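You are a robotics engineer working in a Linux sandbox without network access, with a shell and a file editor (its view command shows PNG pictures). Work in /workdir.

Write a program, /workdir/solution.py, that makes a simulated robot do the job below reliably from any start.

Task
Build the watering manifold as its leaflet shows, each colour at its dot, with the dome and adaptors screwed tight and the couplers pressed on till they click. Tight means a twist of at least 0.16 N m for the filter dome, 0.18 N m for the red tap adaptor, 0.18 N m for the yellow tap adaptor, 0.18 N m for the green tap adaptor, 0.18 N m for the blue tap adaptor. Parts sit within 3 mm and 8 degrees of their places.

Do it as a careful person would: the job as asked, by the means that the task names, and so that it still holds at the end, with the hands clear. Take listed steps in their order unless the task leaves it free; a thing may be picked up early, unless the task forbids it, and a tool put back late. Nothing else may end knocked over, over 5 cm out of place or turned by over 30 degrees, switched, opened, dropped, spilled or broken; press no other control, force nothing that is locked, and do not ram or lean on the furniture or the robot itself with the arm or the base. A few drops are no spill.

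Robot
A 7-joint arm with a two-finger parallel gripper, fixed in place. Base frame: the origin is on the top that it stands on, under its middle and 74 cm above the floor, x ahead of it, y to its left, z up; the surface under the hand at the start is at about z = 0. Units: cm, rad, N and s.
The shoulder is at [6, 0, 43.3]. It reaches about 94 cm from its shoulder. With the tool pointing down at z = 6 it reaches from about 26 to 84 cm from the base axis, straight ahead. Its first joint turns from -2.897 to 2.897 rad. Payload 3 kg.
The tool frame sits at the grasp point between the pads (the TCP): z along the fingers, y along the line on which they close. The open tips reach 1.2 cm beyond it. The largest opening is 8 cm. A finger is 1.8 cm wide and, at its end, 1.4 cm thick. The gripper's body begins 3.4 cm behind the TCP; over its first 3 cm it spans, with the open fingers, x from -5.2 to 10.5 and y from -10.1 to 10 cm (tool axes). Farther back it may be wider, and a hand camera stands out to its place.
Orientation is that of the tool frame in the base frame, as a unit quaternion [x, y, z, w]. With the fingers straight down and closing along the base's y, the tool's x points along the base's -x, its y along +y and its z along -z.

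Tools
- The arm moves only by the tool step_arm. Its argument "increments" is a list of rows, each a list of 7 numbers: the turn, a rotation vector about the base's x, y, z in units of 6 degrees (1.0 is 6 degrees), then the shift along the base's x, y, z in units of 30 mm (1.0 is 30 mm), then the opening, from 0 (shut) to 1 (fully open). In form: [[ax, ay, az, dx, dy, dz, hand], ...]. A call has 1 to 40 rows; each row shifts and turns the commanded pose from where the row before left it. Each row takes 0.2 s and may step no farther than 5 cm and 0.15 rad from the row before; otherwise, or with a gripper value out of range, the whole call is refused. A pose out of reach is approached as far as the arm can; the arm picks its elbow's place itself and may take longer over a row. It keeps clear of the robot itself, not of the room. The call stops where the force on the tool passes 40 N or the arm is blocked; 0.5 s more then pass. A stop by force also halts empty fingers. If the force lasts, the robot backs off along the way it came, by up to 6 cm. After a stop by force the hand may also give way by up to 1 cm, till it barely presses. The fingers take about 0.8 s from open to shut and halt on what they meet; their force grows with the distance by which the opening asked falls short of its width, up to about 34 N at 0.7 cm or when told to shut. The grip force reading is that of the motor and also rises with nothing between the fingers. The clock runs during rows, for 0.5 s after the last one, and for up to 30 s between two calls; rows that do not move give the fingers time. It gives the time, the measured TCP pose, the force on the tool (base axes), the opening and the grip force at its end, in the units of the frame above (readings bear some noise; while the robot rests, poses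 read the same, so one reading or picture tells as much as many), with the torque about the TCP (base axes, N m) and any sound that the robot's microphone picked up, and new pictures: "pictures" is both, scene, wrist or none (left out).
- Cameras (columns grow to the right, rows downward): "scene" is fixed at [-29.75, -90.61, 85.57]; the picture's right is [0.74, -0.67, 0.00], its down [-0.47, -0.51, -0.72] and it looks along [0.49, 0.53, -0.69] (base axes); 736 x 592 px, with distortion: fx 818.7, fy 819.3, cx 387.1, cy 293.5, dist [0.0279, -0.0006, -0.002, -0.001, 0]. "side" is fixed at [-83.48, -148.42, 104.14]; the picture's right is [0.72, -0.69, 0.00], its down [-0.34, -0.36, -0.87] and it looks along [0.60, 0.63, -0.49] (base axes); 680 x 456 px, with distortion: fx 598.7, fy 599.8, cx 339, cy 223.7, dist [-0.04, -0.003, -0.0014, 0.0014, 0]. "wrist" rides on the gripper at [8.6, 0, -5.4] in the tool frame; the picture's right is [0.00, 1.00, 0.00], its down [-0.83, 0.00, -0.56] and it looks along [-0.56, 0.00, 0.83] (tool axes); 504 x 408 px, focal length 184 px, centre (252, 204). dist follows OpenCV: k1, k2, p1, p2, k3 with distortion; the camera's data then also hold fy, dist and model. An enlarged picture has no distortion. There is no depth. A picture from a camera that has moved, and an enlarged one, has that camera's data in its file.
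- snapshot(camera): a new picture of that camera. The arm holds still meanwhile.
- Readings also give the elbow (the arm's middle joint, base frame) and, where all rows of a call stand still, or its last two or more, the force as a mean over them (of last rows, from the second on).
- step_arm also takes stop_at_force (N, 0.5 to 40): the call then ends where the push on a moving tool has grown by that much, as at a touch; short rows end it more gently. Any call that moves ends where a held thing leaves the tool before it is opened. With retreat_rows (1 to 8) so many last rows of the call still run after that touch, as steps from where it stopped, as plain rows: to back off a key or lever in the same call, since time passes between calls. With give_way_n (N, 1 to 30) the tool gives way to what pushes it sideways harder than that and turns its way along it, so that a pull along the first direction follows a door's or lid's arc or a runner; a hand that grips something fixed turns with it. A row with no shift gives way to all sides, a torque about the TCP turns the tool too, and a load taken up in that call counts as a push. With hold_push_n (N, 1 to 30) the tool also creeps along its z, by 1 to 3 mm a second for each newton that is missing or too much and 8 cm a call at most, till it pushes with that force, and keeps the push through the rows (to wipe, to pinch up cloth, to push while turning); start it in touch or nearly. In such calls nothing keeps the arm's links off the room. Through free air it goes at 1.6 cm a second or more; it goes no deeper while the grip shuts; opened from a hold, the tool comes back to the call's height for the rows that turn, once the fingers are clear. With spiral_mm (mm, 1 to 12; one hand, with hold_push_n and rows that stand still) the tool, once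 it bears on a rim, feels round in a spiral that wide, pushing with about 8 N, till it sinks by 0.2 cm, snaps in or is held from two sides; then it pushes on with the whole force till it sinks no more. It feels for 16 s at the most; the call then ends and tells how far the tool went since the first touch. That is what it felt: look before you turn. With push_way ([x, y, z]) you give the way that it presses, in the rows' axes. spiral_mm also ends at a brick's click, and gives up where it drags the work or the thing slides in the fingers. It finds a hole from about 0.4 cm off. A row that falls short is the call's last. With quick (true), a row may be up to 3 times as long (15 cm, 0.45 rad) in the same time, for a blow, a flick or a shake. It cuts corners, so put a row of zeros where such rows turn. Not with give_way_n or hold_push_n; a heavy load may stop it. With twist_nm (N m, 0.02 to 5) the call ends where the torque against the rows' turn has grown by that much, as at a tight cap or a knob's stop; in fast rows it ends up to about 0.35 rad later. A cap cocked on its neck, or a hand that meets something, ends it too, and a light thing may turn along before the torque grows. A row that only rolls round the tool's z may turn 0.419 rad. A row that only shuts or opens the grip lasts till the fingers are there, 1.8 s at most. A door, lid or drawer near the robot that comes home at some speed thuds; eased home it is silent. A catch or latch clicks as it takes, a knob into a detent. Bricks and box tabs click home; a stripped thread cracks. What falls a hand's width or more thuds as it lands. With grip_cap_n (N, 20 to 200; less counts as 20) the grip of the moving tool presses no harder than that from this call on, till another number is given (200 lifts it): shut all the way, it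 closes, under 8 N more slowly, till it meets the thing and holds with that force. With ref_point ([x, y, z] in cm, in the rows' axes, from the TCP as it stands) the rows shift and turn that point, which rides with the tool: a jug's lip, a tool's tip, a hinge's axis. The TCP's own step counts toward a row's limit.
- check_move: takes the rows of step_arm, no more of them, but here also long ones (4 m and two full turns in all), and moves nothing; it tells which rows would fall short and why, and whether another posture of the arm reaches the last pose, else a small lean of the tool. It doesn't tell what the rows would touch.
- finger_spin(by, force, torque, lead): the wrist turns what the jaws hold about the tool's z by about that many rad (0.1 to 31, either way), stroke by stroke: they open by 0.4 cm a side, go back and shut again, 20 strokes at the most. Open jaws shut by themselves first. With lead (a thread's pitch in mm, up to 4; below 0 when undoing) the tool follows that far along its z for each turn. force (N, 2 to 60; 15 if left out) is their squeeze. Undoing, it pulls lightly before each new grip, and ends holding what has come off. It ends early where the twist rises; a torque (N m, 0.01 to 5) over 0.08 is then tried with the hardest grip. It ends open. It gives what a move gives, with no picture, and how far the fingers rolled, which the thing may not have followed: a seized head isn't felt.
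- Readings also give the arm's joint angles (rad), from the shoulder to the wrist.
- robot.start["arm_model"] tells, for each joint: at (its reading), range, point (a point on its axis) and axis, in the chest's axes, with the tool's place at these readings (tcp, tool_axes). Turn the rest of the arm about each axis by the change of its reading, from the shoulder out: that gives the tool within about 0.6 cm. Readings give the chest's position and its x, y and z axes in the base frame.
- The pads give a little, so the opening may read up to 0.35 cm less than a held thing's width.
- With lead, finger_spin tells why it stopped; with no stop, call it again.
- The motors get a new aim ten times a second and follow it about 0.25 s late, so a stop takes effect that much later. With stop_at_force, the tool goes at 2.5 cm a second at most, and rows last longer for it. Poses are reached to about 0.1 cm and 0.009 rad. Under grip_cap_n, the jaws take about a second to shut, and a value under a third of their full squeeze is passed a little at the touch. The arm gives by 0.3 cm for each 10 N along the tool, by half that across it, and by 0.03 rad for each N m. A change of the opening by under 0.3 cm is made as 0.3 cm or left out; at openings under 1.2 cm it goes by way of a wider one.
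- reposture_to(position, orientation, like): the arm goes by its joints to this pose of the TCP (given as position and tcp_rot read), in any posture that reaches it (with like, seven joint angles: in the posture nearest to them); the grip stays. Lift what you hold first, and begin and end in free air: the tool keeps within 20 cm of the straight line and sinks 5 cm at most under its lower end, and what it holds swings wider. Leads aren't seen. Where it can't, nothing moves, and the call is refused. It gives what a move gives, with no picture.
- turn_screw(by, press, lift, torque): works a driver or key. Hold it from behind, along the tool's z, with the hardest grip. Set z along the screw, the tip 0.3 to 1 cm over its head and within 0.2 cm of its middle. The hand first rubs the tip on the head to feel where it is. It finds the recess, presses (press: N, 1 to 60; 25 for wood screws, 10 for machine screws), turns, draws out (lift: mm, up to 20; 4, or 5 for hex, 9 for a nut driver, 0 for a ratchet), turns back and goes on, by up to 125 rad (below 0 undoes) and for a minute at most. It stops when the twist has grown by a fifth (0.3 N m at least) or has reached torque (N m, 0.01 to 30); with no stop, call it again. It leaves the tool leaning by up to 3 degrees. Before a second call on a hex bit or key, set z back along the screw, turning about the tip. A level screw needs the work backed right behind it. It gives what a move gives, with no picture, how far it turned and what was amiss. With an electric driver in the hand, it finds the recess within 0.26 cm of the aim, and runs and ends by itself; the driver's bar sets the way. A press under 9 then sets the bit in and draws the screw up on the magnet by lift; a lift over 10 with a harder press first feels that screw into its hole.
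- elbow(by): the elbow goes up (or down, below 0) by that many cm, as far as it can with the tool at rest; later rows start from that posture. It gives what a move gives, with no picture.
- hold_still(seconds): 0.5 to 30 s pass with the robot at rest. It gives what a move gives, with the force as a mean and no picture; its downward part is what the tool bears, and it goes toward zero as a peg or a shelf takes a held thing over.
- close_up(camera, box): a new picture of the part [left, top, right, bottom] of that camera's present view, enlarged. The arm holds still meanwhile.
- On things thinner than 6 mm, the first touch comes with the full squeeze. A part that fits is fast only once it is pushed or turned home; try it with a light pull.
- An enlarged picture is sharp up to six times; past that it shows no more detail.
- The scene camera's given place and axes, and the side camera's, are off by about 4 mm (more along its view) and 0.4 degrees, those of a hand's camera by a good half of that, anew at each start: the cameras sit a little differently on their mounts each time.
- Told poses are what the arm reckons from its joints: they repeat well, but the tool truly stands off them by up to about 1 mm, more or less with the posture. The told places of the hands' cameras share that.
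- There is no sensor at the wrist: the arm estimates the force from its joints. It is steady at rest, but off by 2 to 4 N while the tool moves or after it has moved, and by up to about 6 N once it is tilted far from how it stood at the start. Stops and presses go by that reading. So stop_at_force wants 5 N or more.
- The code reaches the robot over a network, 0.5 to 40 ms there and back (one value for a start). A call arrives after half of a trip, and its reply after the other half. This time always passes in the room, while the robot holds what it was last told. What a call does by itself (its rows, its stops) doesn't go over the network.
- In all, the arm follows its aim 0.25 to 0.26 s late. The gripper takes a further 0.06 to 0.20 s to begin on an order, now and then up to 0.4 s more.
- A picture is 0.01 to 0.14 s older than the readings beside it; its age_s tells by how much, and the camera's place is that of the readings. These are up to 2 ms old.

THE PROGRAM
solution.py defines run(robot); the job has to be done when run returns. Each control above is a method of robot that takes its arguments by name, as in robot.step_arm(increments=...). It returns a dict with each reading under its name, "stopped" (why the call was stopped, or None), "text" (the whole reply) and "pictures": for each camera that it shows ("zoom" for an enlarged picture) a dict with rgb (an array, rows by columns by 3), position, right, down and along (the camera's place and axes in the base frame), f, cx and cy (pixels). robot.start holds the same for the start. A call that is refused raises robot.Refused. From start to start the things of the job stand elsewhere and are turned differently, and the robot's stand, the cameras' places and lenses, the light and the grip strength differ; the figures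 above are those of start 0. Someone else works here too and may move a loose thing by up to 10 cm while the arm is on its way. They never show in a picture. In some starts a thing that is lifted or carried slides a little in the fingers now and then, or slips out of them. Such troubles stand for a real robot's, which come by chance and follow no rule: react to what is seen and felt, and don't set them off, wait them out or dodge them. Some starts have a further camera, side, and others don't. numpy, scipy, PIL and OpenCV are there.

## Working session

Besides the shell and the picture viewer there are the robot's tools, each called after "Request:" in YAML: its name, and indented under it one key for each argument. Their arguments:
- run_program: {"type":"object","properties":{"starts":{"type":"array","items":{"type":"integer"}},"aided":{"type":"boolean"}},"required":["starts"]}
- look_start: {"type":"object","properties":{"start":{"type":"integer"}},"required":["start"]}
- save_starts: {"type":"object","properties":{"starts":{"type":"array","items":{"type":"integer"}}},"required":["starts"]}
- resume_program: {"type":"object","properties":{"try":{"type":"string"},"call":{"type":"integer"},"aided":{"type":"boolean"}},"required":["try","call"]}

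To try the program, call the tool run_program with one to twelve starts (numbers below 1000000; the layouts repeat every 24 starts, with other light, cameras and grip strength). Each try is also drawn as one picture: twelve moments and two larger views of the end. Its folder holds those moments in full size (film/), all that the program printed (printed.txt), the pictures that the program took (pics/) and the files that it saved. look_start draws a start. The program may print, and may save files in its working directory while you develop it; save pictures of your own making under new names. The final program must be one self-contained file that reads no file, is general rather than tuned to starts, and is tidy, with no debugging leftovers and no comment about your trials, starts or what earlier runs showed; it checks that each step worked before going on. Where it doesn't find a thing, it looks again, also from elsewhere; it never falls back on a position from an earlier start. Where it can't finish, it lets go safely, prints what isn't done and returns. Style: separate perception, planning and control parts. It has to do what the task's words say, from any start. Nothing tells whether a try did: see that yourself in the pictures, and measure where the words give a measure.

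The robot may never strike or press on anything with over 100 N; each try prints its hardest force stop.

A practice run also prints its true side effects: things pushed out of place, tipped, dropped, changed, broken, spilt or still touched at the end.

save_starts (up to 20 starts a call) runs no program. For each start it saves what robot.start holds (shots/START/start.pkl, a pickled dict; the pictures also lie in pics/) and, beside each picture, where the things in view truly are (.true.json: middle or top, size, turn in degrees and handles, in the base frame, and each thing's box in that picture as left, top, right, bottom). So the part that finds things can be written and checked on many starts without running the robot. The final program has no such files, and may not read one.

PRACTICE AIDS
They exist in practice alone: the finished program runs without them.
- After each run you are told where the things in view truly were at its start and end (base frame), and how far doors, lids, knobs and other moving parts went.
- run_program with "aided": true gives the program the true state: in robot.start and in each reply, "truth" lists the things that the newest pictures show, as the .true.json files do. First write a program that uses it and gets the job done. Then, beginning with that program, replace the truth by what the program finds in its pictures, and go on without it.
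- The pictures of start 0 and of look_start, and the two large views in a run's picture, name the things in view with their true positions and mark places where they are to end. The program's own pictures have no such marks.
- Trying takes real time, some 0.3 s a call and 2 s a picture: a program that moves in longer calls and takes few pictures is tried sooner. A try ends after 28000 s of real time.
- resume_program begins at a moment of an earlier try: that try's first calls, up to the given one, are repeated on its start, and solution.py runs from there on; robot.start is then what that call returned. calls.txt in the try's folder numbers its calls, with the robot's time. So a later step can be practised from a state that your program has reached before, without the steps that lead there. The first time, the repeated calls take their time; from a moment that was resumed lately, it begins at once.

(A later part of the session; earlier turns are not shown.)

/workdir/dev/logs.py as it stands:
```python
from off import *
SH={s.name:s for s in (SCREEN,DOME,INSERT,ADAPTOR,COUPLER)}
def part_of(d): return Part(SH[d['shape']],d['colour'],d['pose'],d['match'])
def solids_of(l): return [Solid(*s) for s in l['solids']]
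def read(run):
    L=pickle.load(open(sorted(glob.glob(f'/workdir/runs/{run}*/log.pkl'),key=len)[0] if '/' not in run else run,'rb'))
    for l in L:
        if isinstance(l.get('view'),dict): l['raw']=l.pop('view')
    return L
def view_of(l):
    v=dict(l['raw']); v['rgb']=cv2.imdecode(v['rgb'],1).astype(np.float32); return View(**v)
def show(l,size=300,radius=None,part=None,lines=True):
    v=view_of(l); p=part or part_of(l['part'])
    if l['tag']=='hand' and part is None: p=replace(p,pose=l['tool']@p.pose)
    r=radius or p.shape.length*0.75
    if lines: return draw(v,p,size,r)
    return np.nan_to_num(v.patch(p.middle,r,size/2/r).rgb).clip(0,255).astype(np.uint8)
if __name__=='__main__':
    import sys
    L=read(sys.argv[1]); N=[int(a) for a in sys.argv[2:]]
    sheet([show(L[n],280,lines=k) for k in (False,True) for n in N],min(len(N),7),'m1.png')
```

View /workdir/dev/m1.png

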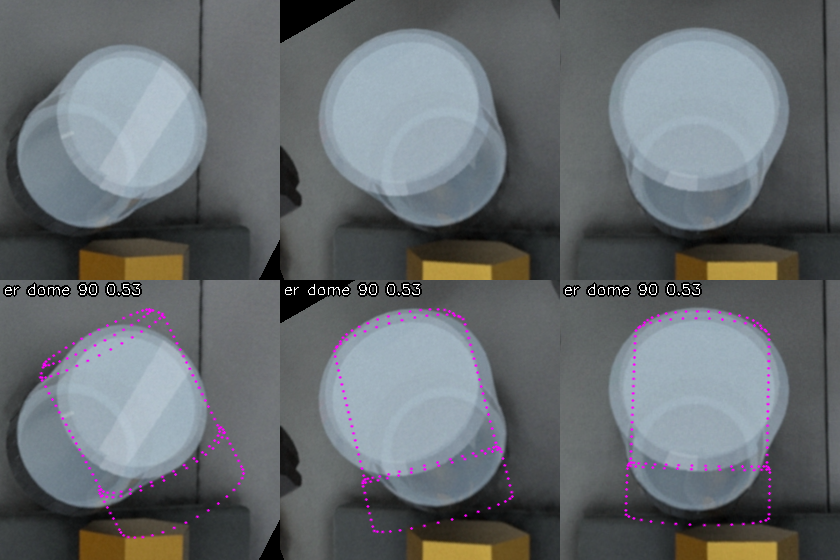

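```bash
cd /workdir/dev; cat t35.py | head -50; cat truths.py | head -30; for s in 72 78 79 83; do echo == $s; grep -B12 "cannot be grasped" ../runs/027_start$s/trace.txt | grep "identify\|LEAN" | tail -3 | cut -c1-150; done
```

```text
from logs import *
for run,n,st,p in (('025_start3',73,3,(42.82,-33.82,2.24)),):
    L=read(run); l=L[n]; v=view_of(l); o=[k for k in L[:n] if k['tag']=='overview'][-1]
    S=pickle.load(open(f'../shots/{st}/start.pkl','rb'))
    class R: start=S
    tool=pose(Rotation.from_quat(S['tcp_rot']).as_matrix(),S['position']); E=Eyes(R,tool); K=Kinematics(S['arm_model'])
    H=v.camera@inverse(E.mount); T=H.copy(); T[:3,3]=p; sol=solids_of(l)[:-12]
    print(run,H[:3,3],H[:3,0],H[:3,2],len(sol))
    J,c=K.solve(np.array([[H,T]]),sol); print(J[0],c,arm_clearance(J[0],sol))
    rl=np.arange(K.low[6],K.high[6],0.1); Q=postures(T[None],rl)[0]; Q=Q[np.isfinite(K.strain(Q))]
    for q in Q[np.abs(Q-J[0,1]).max(1)<0.9]:
        C=link_centres(q[None]); g=np.array([(s.distance(C)-LINK_RADII).min() for s in sol]); print(q,'min %.1f by %d'%(g.min(),g.argmin()),'all %.1f'%arm_clearance(q[None],sol)[0], forward(q)[1][2])
print(o['bench'],o['manifold']); print([(i,s.pose[:3,3],s.half) for i,s in enumerate(sol) if i in (0,1,2,3)])
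import json,glob,pickle,numpy as np
def things(s):
    out=[]
    for f in sorted(glob.glob(f'/workdir/shots/{s}/pics/*.true.json')):
        for t in json.load(open(f))['things']:
            if not any(o['name']==t['name'] and o['centre']==t['centre'] for o in out): out.append(t)
    return out
def start(s): return pickle.load(open(f'/workdir/shots/{s}/start.pkl','rb'))
== 72
1747.4   #142 identify yellow coupler [ 31.2  -52.07   3.3 ] t90 m-0.33 d39 err [24.6  -5.87  0.3 ] tilt 0 dyaw -0
1747.4   #143 identify yellow coupler [ 31.13 -62.97   3.3 ] t90 m-0.31 d41 err [ 24.53 -16.77   0.3 ] tilt 0 dyaw 0
1747.4   #144 identify yellow coupler [ 37.03 -62.36   3.3 ] t90 m0.11 d41 err [ 30.43 -16.16   0.3 ] tilt 0 dyaw 0
== 78
2080.6   #173 identify yellow coupler [ 16.27 -28.64   3.  ] t0 m-0.18 d42 
2080.6   #174 identify yellow coupler [ 25.63 -27.89   3.3 ] t90 m-0.08 d42 
2080.6   #175 identify yellow adaptor [ 20.89 -29.88   3.4 ] t90 m-0.17 d44 
== 79
 853.1   #127 identify yellow coupler [ 31.84 -59.88   4.8 ] t0 m-0.24 d32 err [ 14.74 -25.78   3.3 ] tilt 90 dyaw 23
 853.1   #128 identify yellow coupler [ 37.13 -59.79   4.8 ] t0 m-0.21 d30 err [ 20.03 -25.69   3.3 ] tilt 90 dyaw 23
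 867.3   #131 identify yellow coupler [ 36.94 -56.63   4.8 ] t0 m-0.30 d30 err [ 19.84 -22.53   3.3 ] tilt 90 dyaw 23
== 83
1333.6   #132 identify yellow adaptor [29.34 29.95  1.6 ] t90 m0.84 d34 err [-0.06 -0.05  0.  ] tilt 90 dyaw -5
1333.6   #134 identify red adaptor [46.38 28.92  1.6 ] t90 m0.67 d32 err [-0.12 -0.18  0.1 ] tilt 110 dyaw 151
1852.5   #162 identify blue adaptor [24.13 34.62  2.5 ] t0 m0.76 d14 err [ 0.03 -0.08  0.  ] tilt 0 dyaw -0
```

```bash
cd /workdir/dev; wc -l src/*.py; cat mk.sh; cat src/00_head.py src/10_kit.py
```

```text
   147 src/00_head.py
   212 src/10_kit.py
   284 src/20_view.py
   288 src/22_parts.py
    88 src/23_stock.py
    39 src/24_eyes.py
   141 src/30_arm.py
   111 src/31_paths.py
   321 src/32_plans.py
    93 src/50_driver.py
   129 src/51_hand.py
   179 src/55_scout.py
   233 src/58_job.py
  2265 total
#!/bin/bash
cd /workdir/dev; cat src/[0-5]*.py "$@" > ../solution.py
"""Build the watering manifold: screen, dome, inserts, adaptors and couplers, in the leaflet's order.

Lengths are in cm, angles in rad unless named degrees; poses are 4 x 4 matrices in the base frame.
The file runs from geometry and the kit's shapes through perception, planning and control to the job.
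"""
from contextlib import suppress
from dataclasses import dataclass, field, replace
from functools import cache, cached_property
from itertools import chain, groupby, product

import cv2
import numpy as np
from scipy.optimize import least_squares
from scipy.spatial.transform import Rotation


class Trouble(Exception):
    """A step did not work out."""
    weight = 1


class Lost(Trouble):
    """A search of the whole bench did not find a part."""
    weight = 3


class NoWay(Trouble):
    """The arm was not moved, as no free way was found for it."""


# ======================================================================================
# Geometry
# ======================================================================================

X, Y, Z = np.eye(3)


def unit(v):
    v = np.asarray(v, float)
    return v / np.maximum(np.linalg.norm(v, axis=-1, keepdims=True), 1e-12)


def spin(axis, angle):
    """Rotation matrices about a unit axis, for one angle or an array of them."""
    angle = np.asarray(angle, float)[..., None, None]
    cross = np.cross(np.eye(3), axis)
    return np.eye(3) + np.sin(angle) * cross + (1 - np.cos(angle)) * (cross @ cross)


def pose(rotation=np.eye(3), position=(0, 0, 0)):
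    rotation, position = np.asarray(rotation, float), np.asarray(position, float)
    result = np.zeros(np.broadcast_shapes(rotation.shape[:-2], position.shape[:-1]) + (4, 4))
    result[..., :3, :3], result[..., :3, 3], result[..., 3, 3] = rotation, position, 1
    return result


def flat_pose(x, y, yaw):
    return pose(spin(Z, yaw), (x, y, 0))


def axis_pose(position, axis):
    """A pose whose z is the given axis."""
    z = unit(axis)
    y = unit(np.cross(Z, z)) if abs(z[2]) < 0.9 else unit(np.cross(z, X))
    return pose(np.column_stack([np.cross(y, z), y, z]), position)


def inverse(frame):
    back = np.swapaxes(frame[..., :3, :3], -1, -2)
    return pose(back, -(back @ frame[..., :3, 3:])[..., 0])


def carry(frame, points):
    """Points given in a frame (or in each of a stack of frames), in the frame's parent."""
    points = np.asarray(points, float)
    if frame.ndim == 2:
        return points @ frame[:3, :3].T + frame[:3, 3]
    return points @ np.swapaxes(frame[..., :3, :3], -1, -2) + frame[..., None, :3, 3]


def shifted(frame, offset):
    return pose(frame[..., :3, :3], frame[..., :3, 3] + offset)


def yaw_of(frame):
    return np.arctan2(frame[1, 0], frame[0, 0])


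def angle_between(a, b):
    return np.arccos(np.clip(np.sum(unit(a) * unit(b), axis=-1), -1, 1))


def turn_between(a, b):
    """The rotation vector that takes the orientation of pose a to that of pose b."""
    return Rotation.from_matrix(b[:3, :3] @ a[:3, :3].T).as_rotvec()


def wrapped(angle):
    return (angle + np.pi) % (2 * np.pi) - np.pi


@dataclass
class Solid:
    """A box (three half sizes) or a cylinder along z (radius and half length) about its pose."""
    pose: np.ndarray
    half: tuple
    margin: float = 0.0

    def distance(self, points):
        local = np.abs((points - self.pose[:3, 3]) @ self.pose[:3, :3])
        if len(self.half) == 2:
            local = np.stack([np.hypot(local[..., 0], local[..., 1]), local[..., 2]], axis=-1)
        beyond = local - self.half
        outside = np.sqrt(np.square(np.maximum(beyond, 0)).sum(axis=-1))
        return outside + np.minimum(beyond.max(axis=-1), 0) - self.margin

    def cuts(self, start, end):
        """Whether the straight lines from start to end pass through the solid."""
        start, end = ((points - self.pose[:3, 3]) @ self.pose[:3, :3] for points in (start, end))
        run, half = end - start + 1e-9, np.array(self.half) + self.margin
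        sides = slice(0, 3) if len(half) == 3 else slice(2, 3)
        shares = np.stack([(sign * half[-(sides.stop - sides.start):] - start[..., sides]) / run[..., sides]
                           for sign in (-1, 1)])
        enter, leave = shares.min(axis=0).max(axis=-1), shares.max(axis=0).min(axis=-1)
        if len(half) == 2:
            square = np.sum(run[..., :2] ** 2, axis=-1)
            nearest = -np.sum(start[..., :2] * run[..., :2], axis=-1) / square
            room = half[0] ** 2 - np.sum((start[..., :2] + nearest[..., None] * run[..., :2]) ** 2, axis=-1)
            chord = np.sign(room) * np.sqrt(np.abs(room) / square)
            enter, leave = np.maximum(enter, nearest - chord), np.minimum(leave, nearest + chord)
        return np.maximum(enter, 0) < np.minimum(leave, 1)


def ring(radius, z, count):
    angles = np.linspace(0, 2 * np.pi, count, endpoint=False)
    return np.column_stack([radius * np.cos(angles), radius * np.sin(angles), np.full(count, z)])


def box(frame, low, high, margin=0.0):
    low, high = np.array(low, float), np.array(high, float)
    return Solid(frame @ pose(position=(low + high) / 2), tuple((high - low) / 2), margin)


def post(frame, radius, bottom, top, x=0.0, y=0.0, margin=0.0):
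    return Solid(frame @ pose(position=(x, y, (bottom + top) / 2)), (radius, (top - bottom) / 2), margin)


# ======================================================================================
# The kit and the bench
# ======================================================================================

COLOURS = ('red', 'yellow', 'green', 'blue')


@dataclass(eq=False)
class Shape:
    """A turned part. Its outline runs from the middle of its bottom round to that of its top,
    as (radius, height, paint of the face that starts there); 'own' is the part's own colour."""
    name: str
    outline: tuple
    rests: tuple        # tilts of the axis, in degrees, at which it stays put on the bench
    stack: tuple        # cylinders that enclose it, each as radius, bottom and top
    barrel: tuple       # bottom and top of the stretch that is gripped from the side
    hold: float         # height of the TCP over the part's bottom when it is held from above
    girth: float        # width between the pads when it is held so
    squeeze: float = 200.0  # cap on the grip, in N

    @cached_property
    def profile(self):
        return np.array([corner[:2] for corner in self.outline], float)

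    @cached_property
    def length(self):
        return self.profile[:, 1].max()

    @cached_property
    def radius(self):
        return self.profile[:, 0].max()

    @cached_property
    def middle(self):
        return np.array([0, 0, self.length / 2])

    @cached_property
    def hull(self):
        return np.vstack([ring(radius, z, 12) for radius, z in self.profile if radius > 0])

    def fits_grip(self, width):
        return abs(width - self.girth) < 0.35

    def resting(self, place, tilt, heading, level=0.0):
        """The pose with its middle over a place, its axis tilted towards a heading, on a level surface."""
        axis = spin(Z, heading) @ (np.sin(tilt), 0, np.cos(tilt))
        lowest = np.min((self.profile[:, 1] - self.length / 2) * np.cos(tilt) - self.profile[:, 0] * np.sin(tilt))
        return axis_pose(np.array([*place[:2], level - lowest]) - self.length / 2 * axis, axis)


SCREEN = Shape('filter screen', (
    (0, 0, 'light'), (1.12, 0, 'light'), (1.25, 0.15, 'orange'), (1.25, 0.6, 'grey'), (1.25, 2.8, 'orange'),
    (1.25, 3.2, 'grey'), (1.25, 5.4, 'orange'), (1.25, 5.85, 'light'), (1.12, 6.0, 'light'), (0, 6.0, None)),
    rests=(0, 90), stack=((1.25, 0, 6.0),), barrel=(0.2, 5.8), hold=5.2, girth=2.45, squeeze=20.0)
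DOME = Shape('filter dome', (
    (0, 1.5, 'dim'), (2.05, 1.5, 'black'), (2.05, 0, 'black'), (2.4, 0, 'black'), (2.4, 1.6, 'black'),
    (2.3, 1.7, 'pale'), (2.3, 6.1, 'pale'), (2.0, 6.4, 'pale'), (0, 6.4, None)),
    rests=(0, 90, 180), stack=((2.4, 0, 6.4),), barrel=(1.7, 6.1), hold=5.0, girth=4.7, squeeze=20.0)
INSERT = Shape('flow insert', (
    (0, 0, 'white'), (0.62, 0, 'white'), (0.72, 0.1, 'white'), (0.72, 1.15, 'white'), (1.1, 1.15, 'white'),
    (1.1, 1.45, 'white'), (0.65, 1.45, 'white'), (0.65, 2.4, 'white'), (0.57, 2.5, 'white'), (0, 2.5, None)),
    rests=(0, 71, 116, 180), stack=((0.72, 0, 1.15), (1.1, 1.15, 1.45), (0.65, 1.45, 2.5)), barrel=(1.15, 1.45),
    hold=2.95, girth=1.2)
INSERT_FOOT = 1.25      # an insert that is wider between the pads stands on its head
ADAPTOR = Shape('tap adaptor', (
    (0, 2.0, 'own'), (1.3, 2.0, 'own'), (1.3, 0, 'own'), (1.6, 0, 'own'), (1.6, 2.5, 'own'), (1.48, 2.7, 'own'),
    (0.78, 2.7, 'own'), (0.78, 4.25, 'black'), (0.78, 4.5, 'own'), (0.78, 4.7, 'own'), (0.55, 5.0, 'own'),
    (0, 5.0, None)),
    rests=(0, 90), stack=((1.6, 0, 2.7), (0.78, 2.7, 5.0)), barrel=(0.0, 2.5), hold=2.3, girth=3.1)
COUPLER = Shape('hose coupler', (
    (0, 2.3, 'dim'), (0.9, 2.3, 'own'), (0.9, 0, 'own'), (1.5, 0, 'own'), (1.5, 2.4, 'own'), (1.36, 2.4, 'grey'),
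    (1.36, 3.7, 'grey'), (0.8, 4.35, 'grey'), (0.36, 4.35, 'grey'), (0.42, 5.45, 'grey'), (0.3, 6.0, 'grey'),
    (0, 6.0, None)),
    rests=(0, 90), stack=((1.5, 0, 4.0), (0.55, 4.0, 6.0)), barrel=(0.0, 2.4), hold=3.75, girth=2.6)


@dataclass(eq=False)
class Part:
    shape: Shape
    colour: str
    pose: np.ndarray
    match: float = 1.0      # how well it agreed with the picture

    @property
    def axis(self):
        return self.pose[:3, 2]

    @property
    def middle(self):
        return carry(self.pose, self.shape.middle)

    @property
    def tilt(self):
        return angle_between(self.axis, Z)

    def lies_like(self, other):
        return np.linalg.norm(self.middle - other.middle) < 0.6 and angle_between(self.axis, other.axis) < 0.2

    def solids(self, margin=0.0):
        return [post(self.pose, *cylinder, margin=margin) for cylinder in self.shape.stack]


# The manifold's frame lies under its middle, x running from the filter to the last outlet.
PLATE_TOP = 1.5
RIM_HEIGHT = 7.5
HOUSING_X = -13.5
OUTLET_SPACING = 6.5
OUTLET_X = -6.0 + OUTLET_SPACING * np.arange(4)
DOTS = np.array([(x, -4.0, PLATE_TOP) for x in OUTLET_X])
DOT_RADIUS = 1.1

# The bench's frame lies at the middle of the leaflet's foot, y pointing behind the leaflet.
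LEAFLET_WIDTH, LEAFLET_HEIGHT, LEAFLET_LEAN = 42.0, 29.7, 0.47
BENCH_HALF_WIDTH, BENCH_FRONT, BENCH_BACK = 55.0, -58.0, 19.0
BLOCK_HEIGHT = 1.8
BENCH_TOP = box(pose(), (-300, -300, -50), (300, 300, 0))


def leaflet_face(bench):
    """A frame in the leaflet's face: x along its foot, y up its slope, z towards the reader."""
    return bench @ pose(spin(X, np.pi / 2 - LEAFLET_LEAN))


@dataclass(eq=False)
class Seat:
    """A place on the manifold. The heights are those of the part's bottom."""
    shape: Shape
    colour: str
    x: float
    home: float         # when it is home
    entered: float      # it has found its bore or thread if it gets this far down
    mouth: float        # where it first meets anything
    fastening: str      # 'drop', 'press', 'screw' or 'click'
    twist: float = 0.0  # N m that count as tight
    filled: bool = False    # its part is on it
    done: bool = False      # and is home and fast

    def __str__(self):
        owner = self.colour or ('' if self.x == HOUSING_X else f'outlet {list(OUTLET_X).index(self.x) + 1}')
        return f'{owner} {self.shape.name}'.strip()


def seats_in_order(dot_colours):
    outlets = list(zip(OUTLET_X, dot_colours))
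    return ([Seat(SCREEN, None, HOUSING_X, 6.0, 6.3, RIM_HEIGHT, 'drop'),
             Seat(DOME, None, HOUSING_X, 6.3, 7.15, 12.0, 'screw', 0.16)]
            + [Seat(INSERT, None, x, 6.35, 7.1, RIM_HEIGHT, 'press') for x, _ in outlets]
            + [Seat(ADAPTOR, colour, x, 6.4, 7.15, 8.9, 'screw', 0.18) for x, colour in outlets]
            + [Seat(COUPLER, colour, x, 9.1, 9.8, 11.4, 'click') for x, colour in outlets])


@dataclass
class World:
    """What is known of the bench and of the things on it."""
    manifold: np.ndarray
    bench: np.ndarray
    block: Solid = None
    loose: list = field(default_factory=list)
    seats: list = field(default_factory=list)

    def on_seat(self, seat, bottom=None):
        frame = self.manifold @ pose(position=(seat.x, 0, seat.home if bottom is None else bottom))
        return Part(seat.shape, seat.colour, frame)

    def leaflet(self):
        half = LEAFLET_WIDTH / 2
        return box(leaflet_face(self.bench), (-half, 0, -9), (half, LEAFLET_HEIGHT, 0), margin=0.5)

    def walls(self):
        return [box(self.bench, (-300, BENCH_BACK, 0), (300, 300, 300)),
                box(self.bench, (-300, -300, 0), (-BENCH_HALF_WIDTH, 300, 300)),
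                box(self.bench, (BENCH_HALF_WIDTH, -300, 0), (300, 300, 60))]

    def plate(self):
        return box(self.manifold, (-18, -5.5, 0), (18, 5.5, PLATE_TOP))

    def pipework(self, without=None):
        """The manifold above its plate, with the parts that are on it."""
        frame = self.manifold
        return ([box(frame, (-18, -1.9, PLATE_TOP), (16.8, 1.9, 5.5)),
                 post(frame, 2.3, PLATE_TOP, 5.9, x=HOUSING_X), post(frame, 1.95, 5.9, RIM_HEIGHT, x=HOUSING_X)]
                + [post(frame, 1.3, 5.5, RIM_HEIGHT, x=x) for x in OUTLET_X]
                + [solid for seat in self.seats if seat.filled and seat is not without
                   for solid in self.on_seat(seat).solids()])

    def solids(self, without=None):
        """Everything that stands on the bench or round it, but for one loose part or that of one seat."""
        return (self.walls() + [self.leaflet(), self.plate()] + self.pipework(without) + [self.block] * bool(self.block)
                + [solid for part in self.loose if part is not without for solid in part.solids()])

    def tallest(self):
        return max([RIM_HEIGHT] + [seat.home + seat.shape.length for seat in self.seats if seat.filled])

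    def level_at(self, place, reach=0.0):
        """The height of the surface under a place or within reach of it: the plate, the block or the bench."""
        for solid, height in ((self.plate(), PLATE_TOP), (self.block, BLOCK_HEIGHT)):
            if solid and solid.distance(np.array([*place[:2], 0.75])) < reach:
                return height
        return 0.0

    def parts_for(self, seat):
        return [part for part in self.loose if part.shape is seat.shape and part.colour == seat.colour]

    def lacks(self, shape, colour):
        """Whether fewer loose parts of a kind are known than there are empty seats for them."""
        seats = [seat for seat in self.seats if seat.shape is shape and seat.colour == colour and not seat.filled]
        return bool(seats) and len(self.parts_for(seats[0])) < len(seats)

    def all_known(self):
        return not any(self.lacks(seat.shape, seat.colour) for seat in self.seats)
```

```bash
cd /workdir/dev; cat src/20_view.py
```

```text
# ======================================================================================
# Perception: pictures and paints
# ======================================================================================

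HUES = {'red': 2, 'orange': 20, 'wood': 29, 'brass': 42, 'yellow': 47, 'green': 128, 'blue': -140}
HUE_SPREADS = {'red': 12, 'orange': 9, 'brass': 16, 'yellow': 12, 'green': 36, 'blue': 24}
OPPONENTS = np.array([[2 / 3, 0], [-1 / 3, 3 ** -0.5], [-1 / 3, -3 ** -0.5]], np.float32)


def ramp(value, start, end):
    return np.clip((value - start) / (end - start), 0, 1)


def lookup(image, pixels):
    """Bilinear samples of an image; nan outside it."""
    flat = np.nan_to_num(pixels.reshape(-1, 2) - 0.5, nan=-9).astype(np.float32)
    count, width = len(flat), 1024
    flat = np.vstack([flat, np.zeros((-count % width, 2), np.float32)]).reshape(-1, width, 2)
    values = cv2.remap(image, flat, None, cv2.INTER_LINEAR, borderMode=cv2.BORDER_CONSTANT, borderValue=(np.nan,) * 4)
    return values.reshape(-1, *image.shape[2:])[:count].reshape(pixels.shape[:-1] + image.shape[2:])


@dataclass
class View:
    """A picture with its camera, whose pose has x to the right, y down and z along the view."""
    rgb: np.ndarray
    camera: np.ndarray
    focal: np.ndarray
    centre: np.ndarray
    distortion: tuple = (0,) * 5
    clear_rows: float = np.inf      # farther down the hand itself is in the picture

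    @classmethod
    def of(cls, picture):
        axes = Rotation.from_matrix(np.column_stack([picture[key] for key in ('right', 'down', 'along')]))
        return cls(np.asarray(picture['rgb'], np.float32), pose(axes.as_matrix(), picture['position']),
                   np.array([picture['f'], picture.get('fy', picture['f'])], float),
                   np.array([picture['cx'], picture['cy']], float), tuple(picture.get('dist', (0,) * 5)))

    @property
    def eye(self):
        return self.camera[:3, 3]

    @property
    def size(self):
        return np.array(self.rgb.shape[1::-1])

    def project(self, points):
        local = (points - self.eye) @ self.camera[:3, :3]
        depth = np.where(local[..., 2] > 0.3 * np.linalg.norm(local, axis=-1), local[..., 2], np.nan)
        x, y = local[..., 0] / depth, local[..., 1] / depth
        if any(self.distortion):
            k1, k2, p1, p2, k3 = self.distortion
            r2 = np.minimum(x * x + y * y, 3.0)
            gain = 1 + r2 * (k1 + r2 * (k2 + r2 * k3))
            x, y = (x * gain + 2 * p1 * x * y + p2 * (r2 + 2 * x * x),
                    y * gain + 2 * p2 * x * y + p1 * (r2 + 2 * y * y))
        return np.stack([x, y], axis=-1) * self.focal + self.centre

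    def rays(self, pixels):
        """Directions through pixels of a view without distortion."""
        slopes = (pixels - self.centre) / self.focal
        return np.concatenate([slopes, np.ones_like(slopes[..., :1])], axis=-1) @ self.camera[:3, :3].T

    @property
    def pixels(self):
        return np.stack(np.meshgrid(*[np.arange(count) + 0.5 for count in self.size]), axis=-1)

    def exposed_like(self, wide):
        """This enlarged view at the exposure of a wide one from the same place, which fills in its clipped lights."""
        other = np.nan_to_num(lookup(wide.rgb, wide.project(self.eye + self.rays(self.pixels))))
        sound = (self.rgb < 235) & (other > 20)
        gain = np.median(self.rgb[sound] / other[sound]) if sound.any() else 1.0
        return replace(self, rgb=np.maximum(self.rgb / gain, ramp(self.rgb, 235, 250) * other).astype(np.float32))

    def on_level(self, pixels, level):
        rays = self.rays(pixels)
        return self.eye + rays * ((level - self.eye[2]) / np.minimum(rays[..., 2:], -1e-6))

    def shows(self, points, border=2):
        pixels = self.project(points)
        return ((pixels > border) & (pixels < np.minimum(self.size, (np.inf, self.clear_rows)) - border)).all(axis=-1)

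    def colours(self, points):
        return np.where(self.shows(points, 1)[..., None], lookup(self.rgb, self.project(points)), np.nan)

    def patch(self, target, radius, scale):
        """The surroundings of a point, as a camera turned straight at it sees them at `scale` px a cm."""
        size = 2 * int(radius * scale)
        distance = np.linalg.norm(target - self.eye)
        patch = View(np.empty((size, size, 3)), axis_pose(self.eye, target - self.eye), np.full(2, scale * distance),
                     np.full(2, size / 2))
        coarser = self.focal[0] / ((target - self.eye) @ self.camera[:3, 2]) / scale
        rgb = cv2.GaussianBlur(self.rgb, (0, 0), 0.5 * coarser) if coarser > 1 else self.rgb
        patch.rgb = lookup(rgb, self.project(self.eye + patch.rays(patch.pixels)))
        return patch


class Tints:
    """Lightness, saturation and hue of colours, measured against the grey of the bench."""

    def __init__(self, rgb, grey):
        relative = np.nan_to_num(rgb / grey, nan=1.0)
        self.light = relative.mean(axis=-1)
        headroom = 255 / np.max(grey, axis=-1) - 1
        self.whiteness = (self.light - 1) / np.clip(0.7 * headroom, 0.06, 0.3)
        chroma = relative @ OPPONENTS / np.maximum(self.light, 0.2)[..., None]
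        self.saturation = np.linalg.norm(chroma, axis=-1)
        self.hue = np.degrees(np.arctan2(chroma[..., 1], chroma[..., 0]))

    def near_hue(self, hue, tolerance):
        return ramp(np.abs((self.hue - hue + 180) % 360 - 180), 1.5 * tolerance, 0.75 * tolerance)

    def vivid(self, paint, tolerance=None):
        return ramp(self.saturation, 0.16, 0.32) * self.near_hue(HUES[paint], tolerance or HUE_SPREADS[paint])


def usual_grey(rgb):
    """The median of the dull colours among these."""
    rgb = rgb.reshape(-1, 3)
    rgb = rgb[np.isfinite(rgb[:, 0])]
    dull = np.ptp(rgb, axis=1) < 0.4 * rgb.max(axis=1)
    return np.median(rgb[dull], axis=0) + 1 if dull.sum() > 20 else np.full(3, 128.0)


def level_grid(frame, low, high, step, level):
    xs, ys = (np.arange(a, b, step) for a, b in zip(low, high))
    return carry(frame, np.stack([*np.meshgrid(xs, ys), np.full((len(ys), len(xs)), level)], axis=-1))


def blobs(mask, least):
    """The connected pieces of a mask that have at least so many pixels, as masks."""
    count, labels, stats, _ = cv2.connectedComponentsWithStats(mask.astype(np.uint8))
    return [labels == label for label in range(1, count) if stats[label, cv2.CC_STAT_AREA] >= least]


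def hidden(eye, points, solids):
    """Which points lie behind or inside one of the solids, seen from the eye."""
    result = np.zeros(np.broadcast_shapes(np.shape(eye), points.shape)[:-1], bool)
    for solid in solids:
        result |= solid.cuts(eye, points)
    return result


# ======================================================================================
# Perception: manifold, leaflet and block
# ======================================================================================

def manifold_match(view, grey, frames, colours):
    """How much a view looks like the manifold at each of these frames, from 0 to 1."""
    def tints(points):
        return Tints(view.colours(carry(frames, points)), grey)

    def share(points, evidence):
        return np.where(view.shows(carry(frames, points)), evidence, 0.4).mean(axis=-1)

    def dark(points):
        plate = tints(points)
        return ramp(plate.light / lit_bench, 0.8, 0.65) * (plate.saturation < 0.3)

    around = tints([(x, y, 0) for x in np.linspace(-20, 20, 7) for y in (-8, 8)]).light
    lit_bench = np.percentile(around, 75, axis=-1, keepdims=True)
    pipe = [(x, 0, 4.5) for x in np.arange(-10.0, 16.0)]
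    plate = [(x, y, PLATE_TOP) for x in np.linspace(-16.5, 16.5, 16) for y in (-4.2, 4.2)]
    dots = np.max([tints(DOTS).vivid(colour, 18) * [known in (colour, None) for known in colours]
                   for colour in COLOURS], axis=0) * np.maximum(dark(DOTS - 2.2 * X), dark(DOTS + 2.2 * X))
    brass = ramp(share(pipe, tints(pipe).vivid('brass')), 0, 0.25)
    return share(DOTS, dots) ** 2 * brass * share(plate, dark(plate))


def find_manifold(views, colours=(None,) * len(DOTS)):
    """The manifold's rough frame, from a row of dots in any of the views, or None."""
    step = 0.25
    grid = level_grid(pose(), (-70, -95), (95, 95), step, PLATE_TOP)
    best, best_match = None, 0.36
    for view in views:
        rgb = view.colours(grid)
        grey = usual_grey(rgb)
        tints = Tints(rgb, grey)
        spots = [grid[blob].mean(axis=0) for colour in COLOURS
                 for blob in blobs(tints.vivid(colour, 18) > 0.5, 1.0 / step ** 2) if blob.sum() < 9 / step ** 2]
        frames = []
        for a, b in product(spots, spots):
            gaps = np.linalg.norm(b - a) / OUTLET_SPACING
            if 1 <= round(gaps) <= 3 and abs(gaps / round(gaps) - 1) < 0.1:
                row = flat_pose(*(a + b)[:2] / 2, np.arctan2(b[1] - a[1], b[0] - a[0]))
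                frames += [row @ flat_pose(-x - round(gaps) * OUTLET_SPACING / 2, -DOTS[0, 1], 0)
                           for x in OUTLET_X[:-round(gaps)]]
        if frames:
            matches = manifold_match(view, grey, np.array(frames), colours)
            if matches.max() > best_match:
                best, best_match = frames[matches.argmax()], matches.max()
    return best


def find_dots(view, manifold, reach):
    """The dots that a view shows whole, each within reach of its place: (number, colour, pixel)."""
    step, found = 0.04, []
    for number, dot in enumerate(DOTS):
        span = DOT_RADIUS + reach + 0.3
        grid = level_grid(manifold, dot[:2] - span, dot[:2] + span, step, PLATE_TOP)
        rgb = view.colours(grid)
        tints = Tints(rgb, usual_grey(rgb) * 2)
        for colour in COLOURS:
            for blob in blobs(tints.vivid(colour, 18) > 0.5, 2.5 / step ** 2):
                disc = dot_disc(np.nan_to_num(rgb), grid, grid[blob].mean(axis=0), step)
                if disc is not None and view.shows(disc + ring(DOT_RADIUS + 0.2, 0, 8)).all():
                    found.append((number, colour, view.project(disc)))
    return found


def dot_disc(rgb, grid, guess, step):
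    """The middle of the disc about a guess, cut out halfway between its colour and the plate's."""
    distance = np.linalg.norm(grid - guess, axis=-1)
    inner = np.median(rgb[distance < 0.6 * DOT_RADIUS], axis=0)
    outer = np.median(rgb[np.abs(distance - DOT_RADIUS - 0.3) < 0.08], axis=0)
    share = (rgb - outer) @ (inner - outer) / max(np.sum((inner - outer) ** 2), 1.0)
    points = grid[(share > 0.5) & (distance < DOT_RADIUS + 0.3)]
    if abs(np.sqrt(len(points) / np.pi) * step - DOT_RADIUS) > 0.13:
        return None
    spread = np.sqrt(np.linalg.eigvalsh(np.cov(points[:, :2].T)))
    return points.mean(axis=0) if spread[1] < 1.1 * spread[0] and spread[1] < 0.58 * DOT_RADIUS else None


def dot_misfit(view, camera, dot, pixel):
    """By how many cm a dot is seen beside its place, if the view was taken from this pose."""
    return (replace(view, camera=camera).project(dot) - pixel) * np.linalg.norm(dot - view.eye) / view.focal


def fit_within(leeway, misfits):
    """The unknowns, each believed to lie within its leeway of zero, with the least misfits; and the largest of those."""
    leeway = np.array(leeway, float)
    best = least_squares(lambda x: np.r_[np.ravel(misfits(x)) / 0.01, x / leeway], 0 * leeway, x_scale=leeway,
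                         loss='soft_l1', f_scale=2.0).x
    return best, np.abs(misfits(best)).max()


def fit_manifold(manifold, view, sightings):
    """The manifold's frame that explains a view's dots, given as (number, pixel); and the largest misfit."""
    def frame(x):
        return flat_pose(*manifold[:2, 3], yaw_of(manifold)) @ pose(spin(Z, x[3]), x[:3])

    best, misfit = fit_within([5, 5, 0.05, 0.1], lambda x: [
        dot_misfit(view, view.camera, carry(frame(x), DOTS[number]), pixel) for number, pixel in sightings])
    return frame(best), misfit


def fit_camera_error(manifold, views, sightings):
    """The manifold's frame and the error in the hand camera's told pose, and the largest misfit.

    Each view has its sightings of dots, as (number, pixel), and may be a little off its told place."""
    def frames(x):
        return manifold @ flat_pose(*x[:3]), pose(Rotation.from_rotvec(x[3:6]).as_matrix(), x[6:9])

    def misfits(x):
        frame, error = frames(x)
        return [dot_misfit(view, shifted(view.camera @ error, offset), carry(frame, DOTS[number]), pixel)
                for view, seen, offset in zip(views, sightings, x[9:].reshape(-1, 3)) for number, pixel in seen]

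    best, misfit = fit_within([5, 5, 0.2] + [0.004] * 3 + [0.25] * 3 + [0.04] * 3 * len(views), misfits)
    return *frames(best), misfit


def find_bench(views, manifold):
    """The bench's frame, from the leaflet's outline on the far side of the manifold."""
    if manifold[:3, 1] @ manifold[:3, 3] < 0:
        manifold = manifold @ flat_pose(0, 0, np.pi)
    half, along = LEAFLET_WIDTH / 2, np.linspace(0.06, 0.94, 9)
    outline = np.array([((2 * t - 1) * half, y, 0) for y in (0, LEAFLET_HEIGHT) for t in along]
                       + [(x, t * LEAFLET_HEIGHT, 0) for x in (-half, half) for t in along])
    inward = np.repeat([Y, -Y, X, -X], len(along), axis=0)
    bench = manifold @ flat_pose(0, 9, 0)
    for spans, steps, gap in (((12, 6, 0.2), (1, 0.75, 0.025), 0.8), ((1.2, 1.2, 0.03), (0.3, 0.3, 0.01), 0.5)):
        frames = np.array([bench @ flat_pose(*offset)
                           for offset in product(*(np.arange(-s, s + 1e-6, d) for s, d in zip(spans, steps)))])
        total = np.zeros(len(frames))
        for view in views:
            inside, outside = (view.colours(carry(leaflet_face(frames), outline + side * gap * inward))[..., 1]
                               for side in (0.8, -1.2))
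            total += np.nansum(np.clip((inside - outside) / (inside + outside + 1), -0.15, 0.15), axis=1)
        bench = frames[total.argmax()]
    return bench
```

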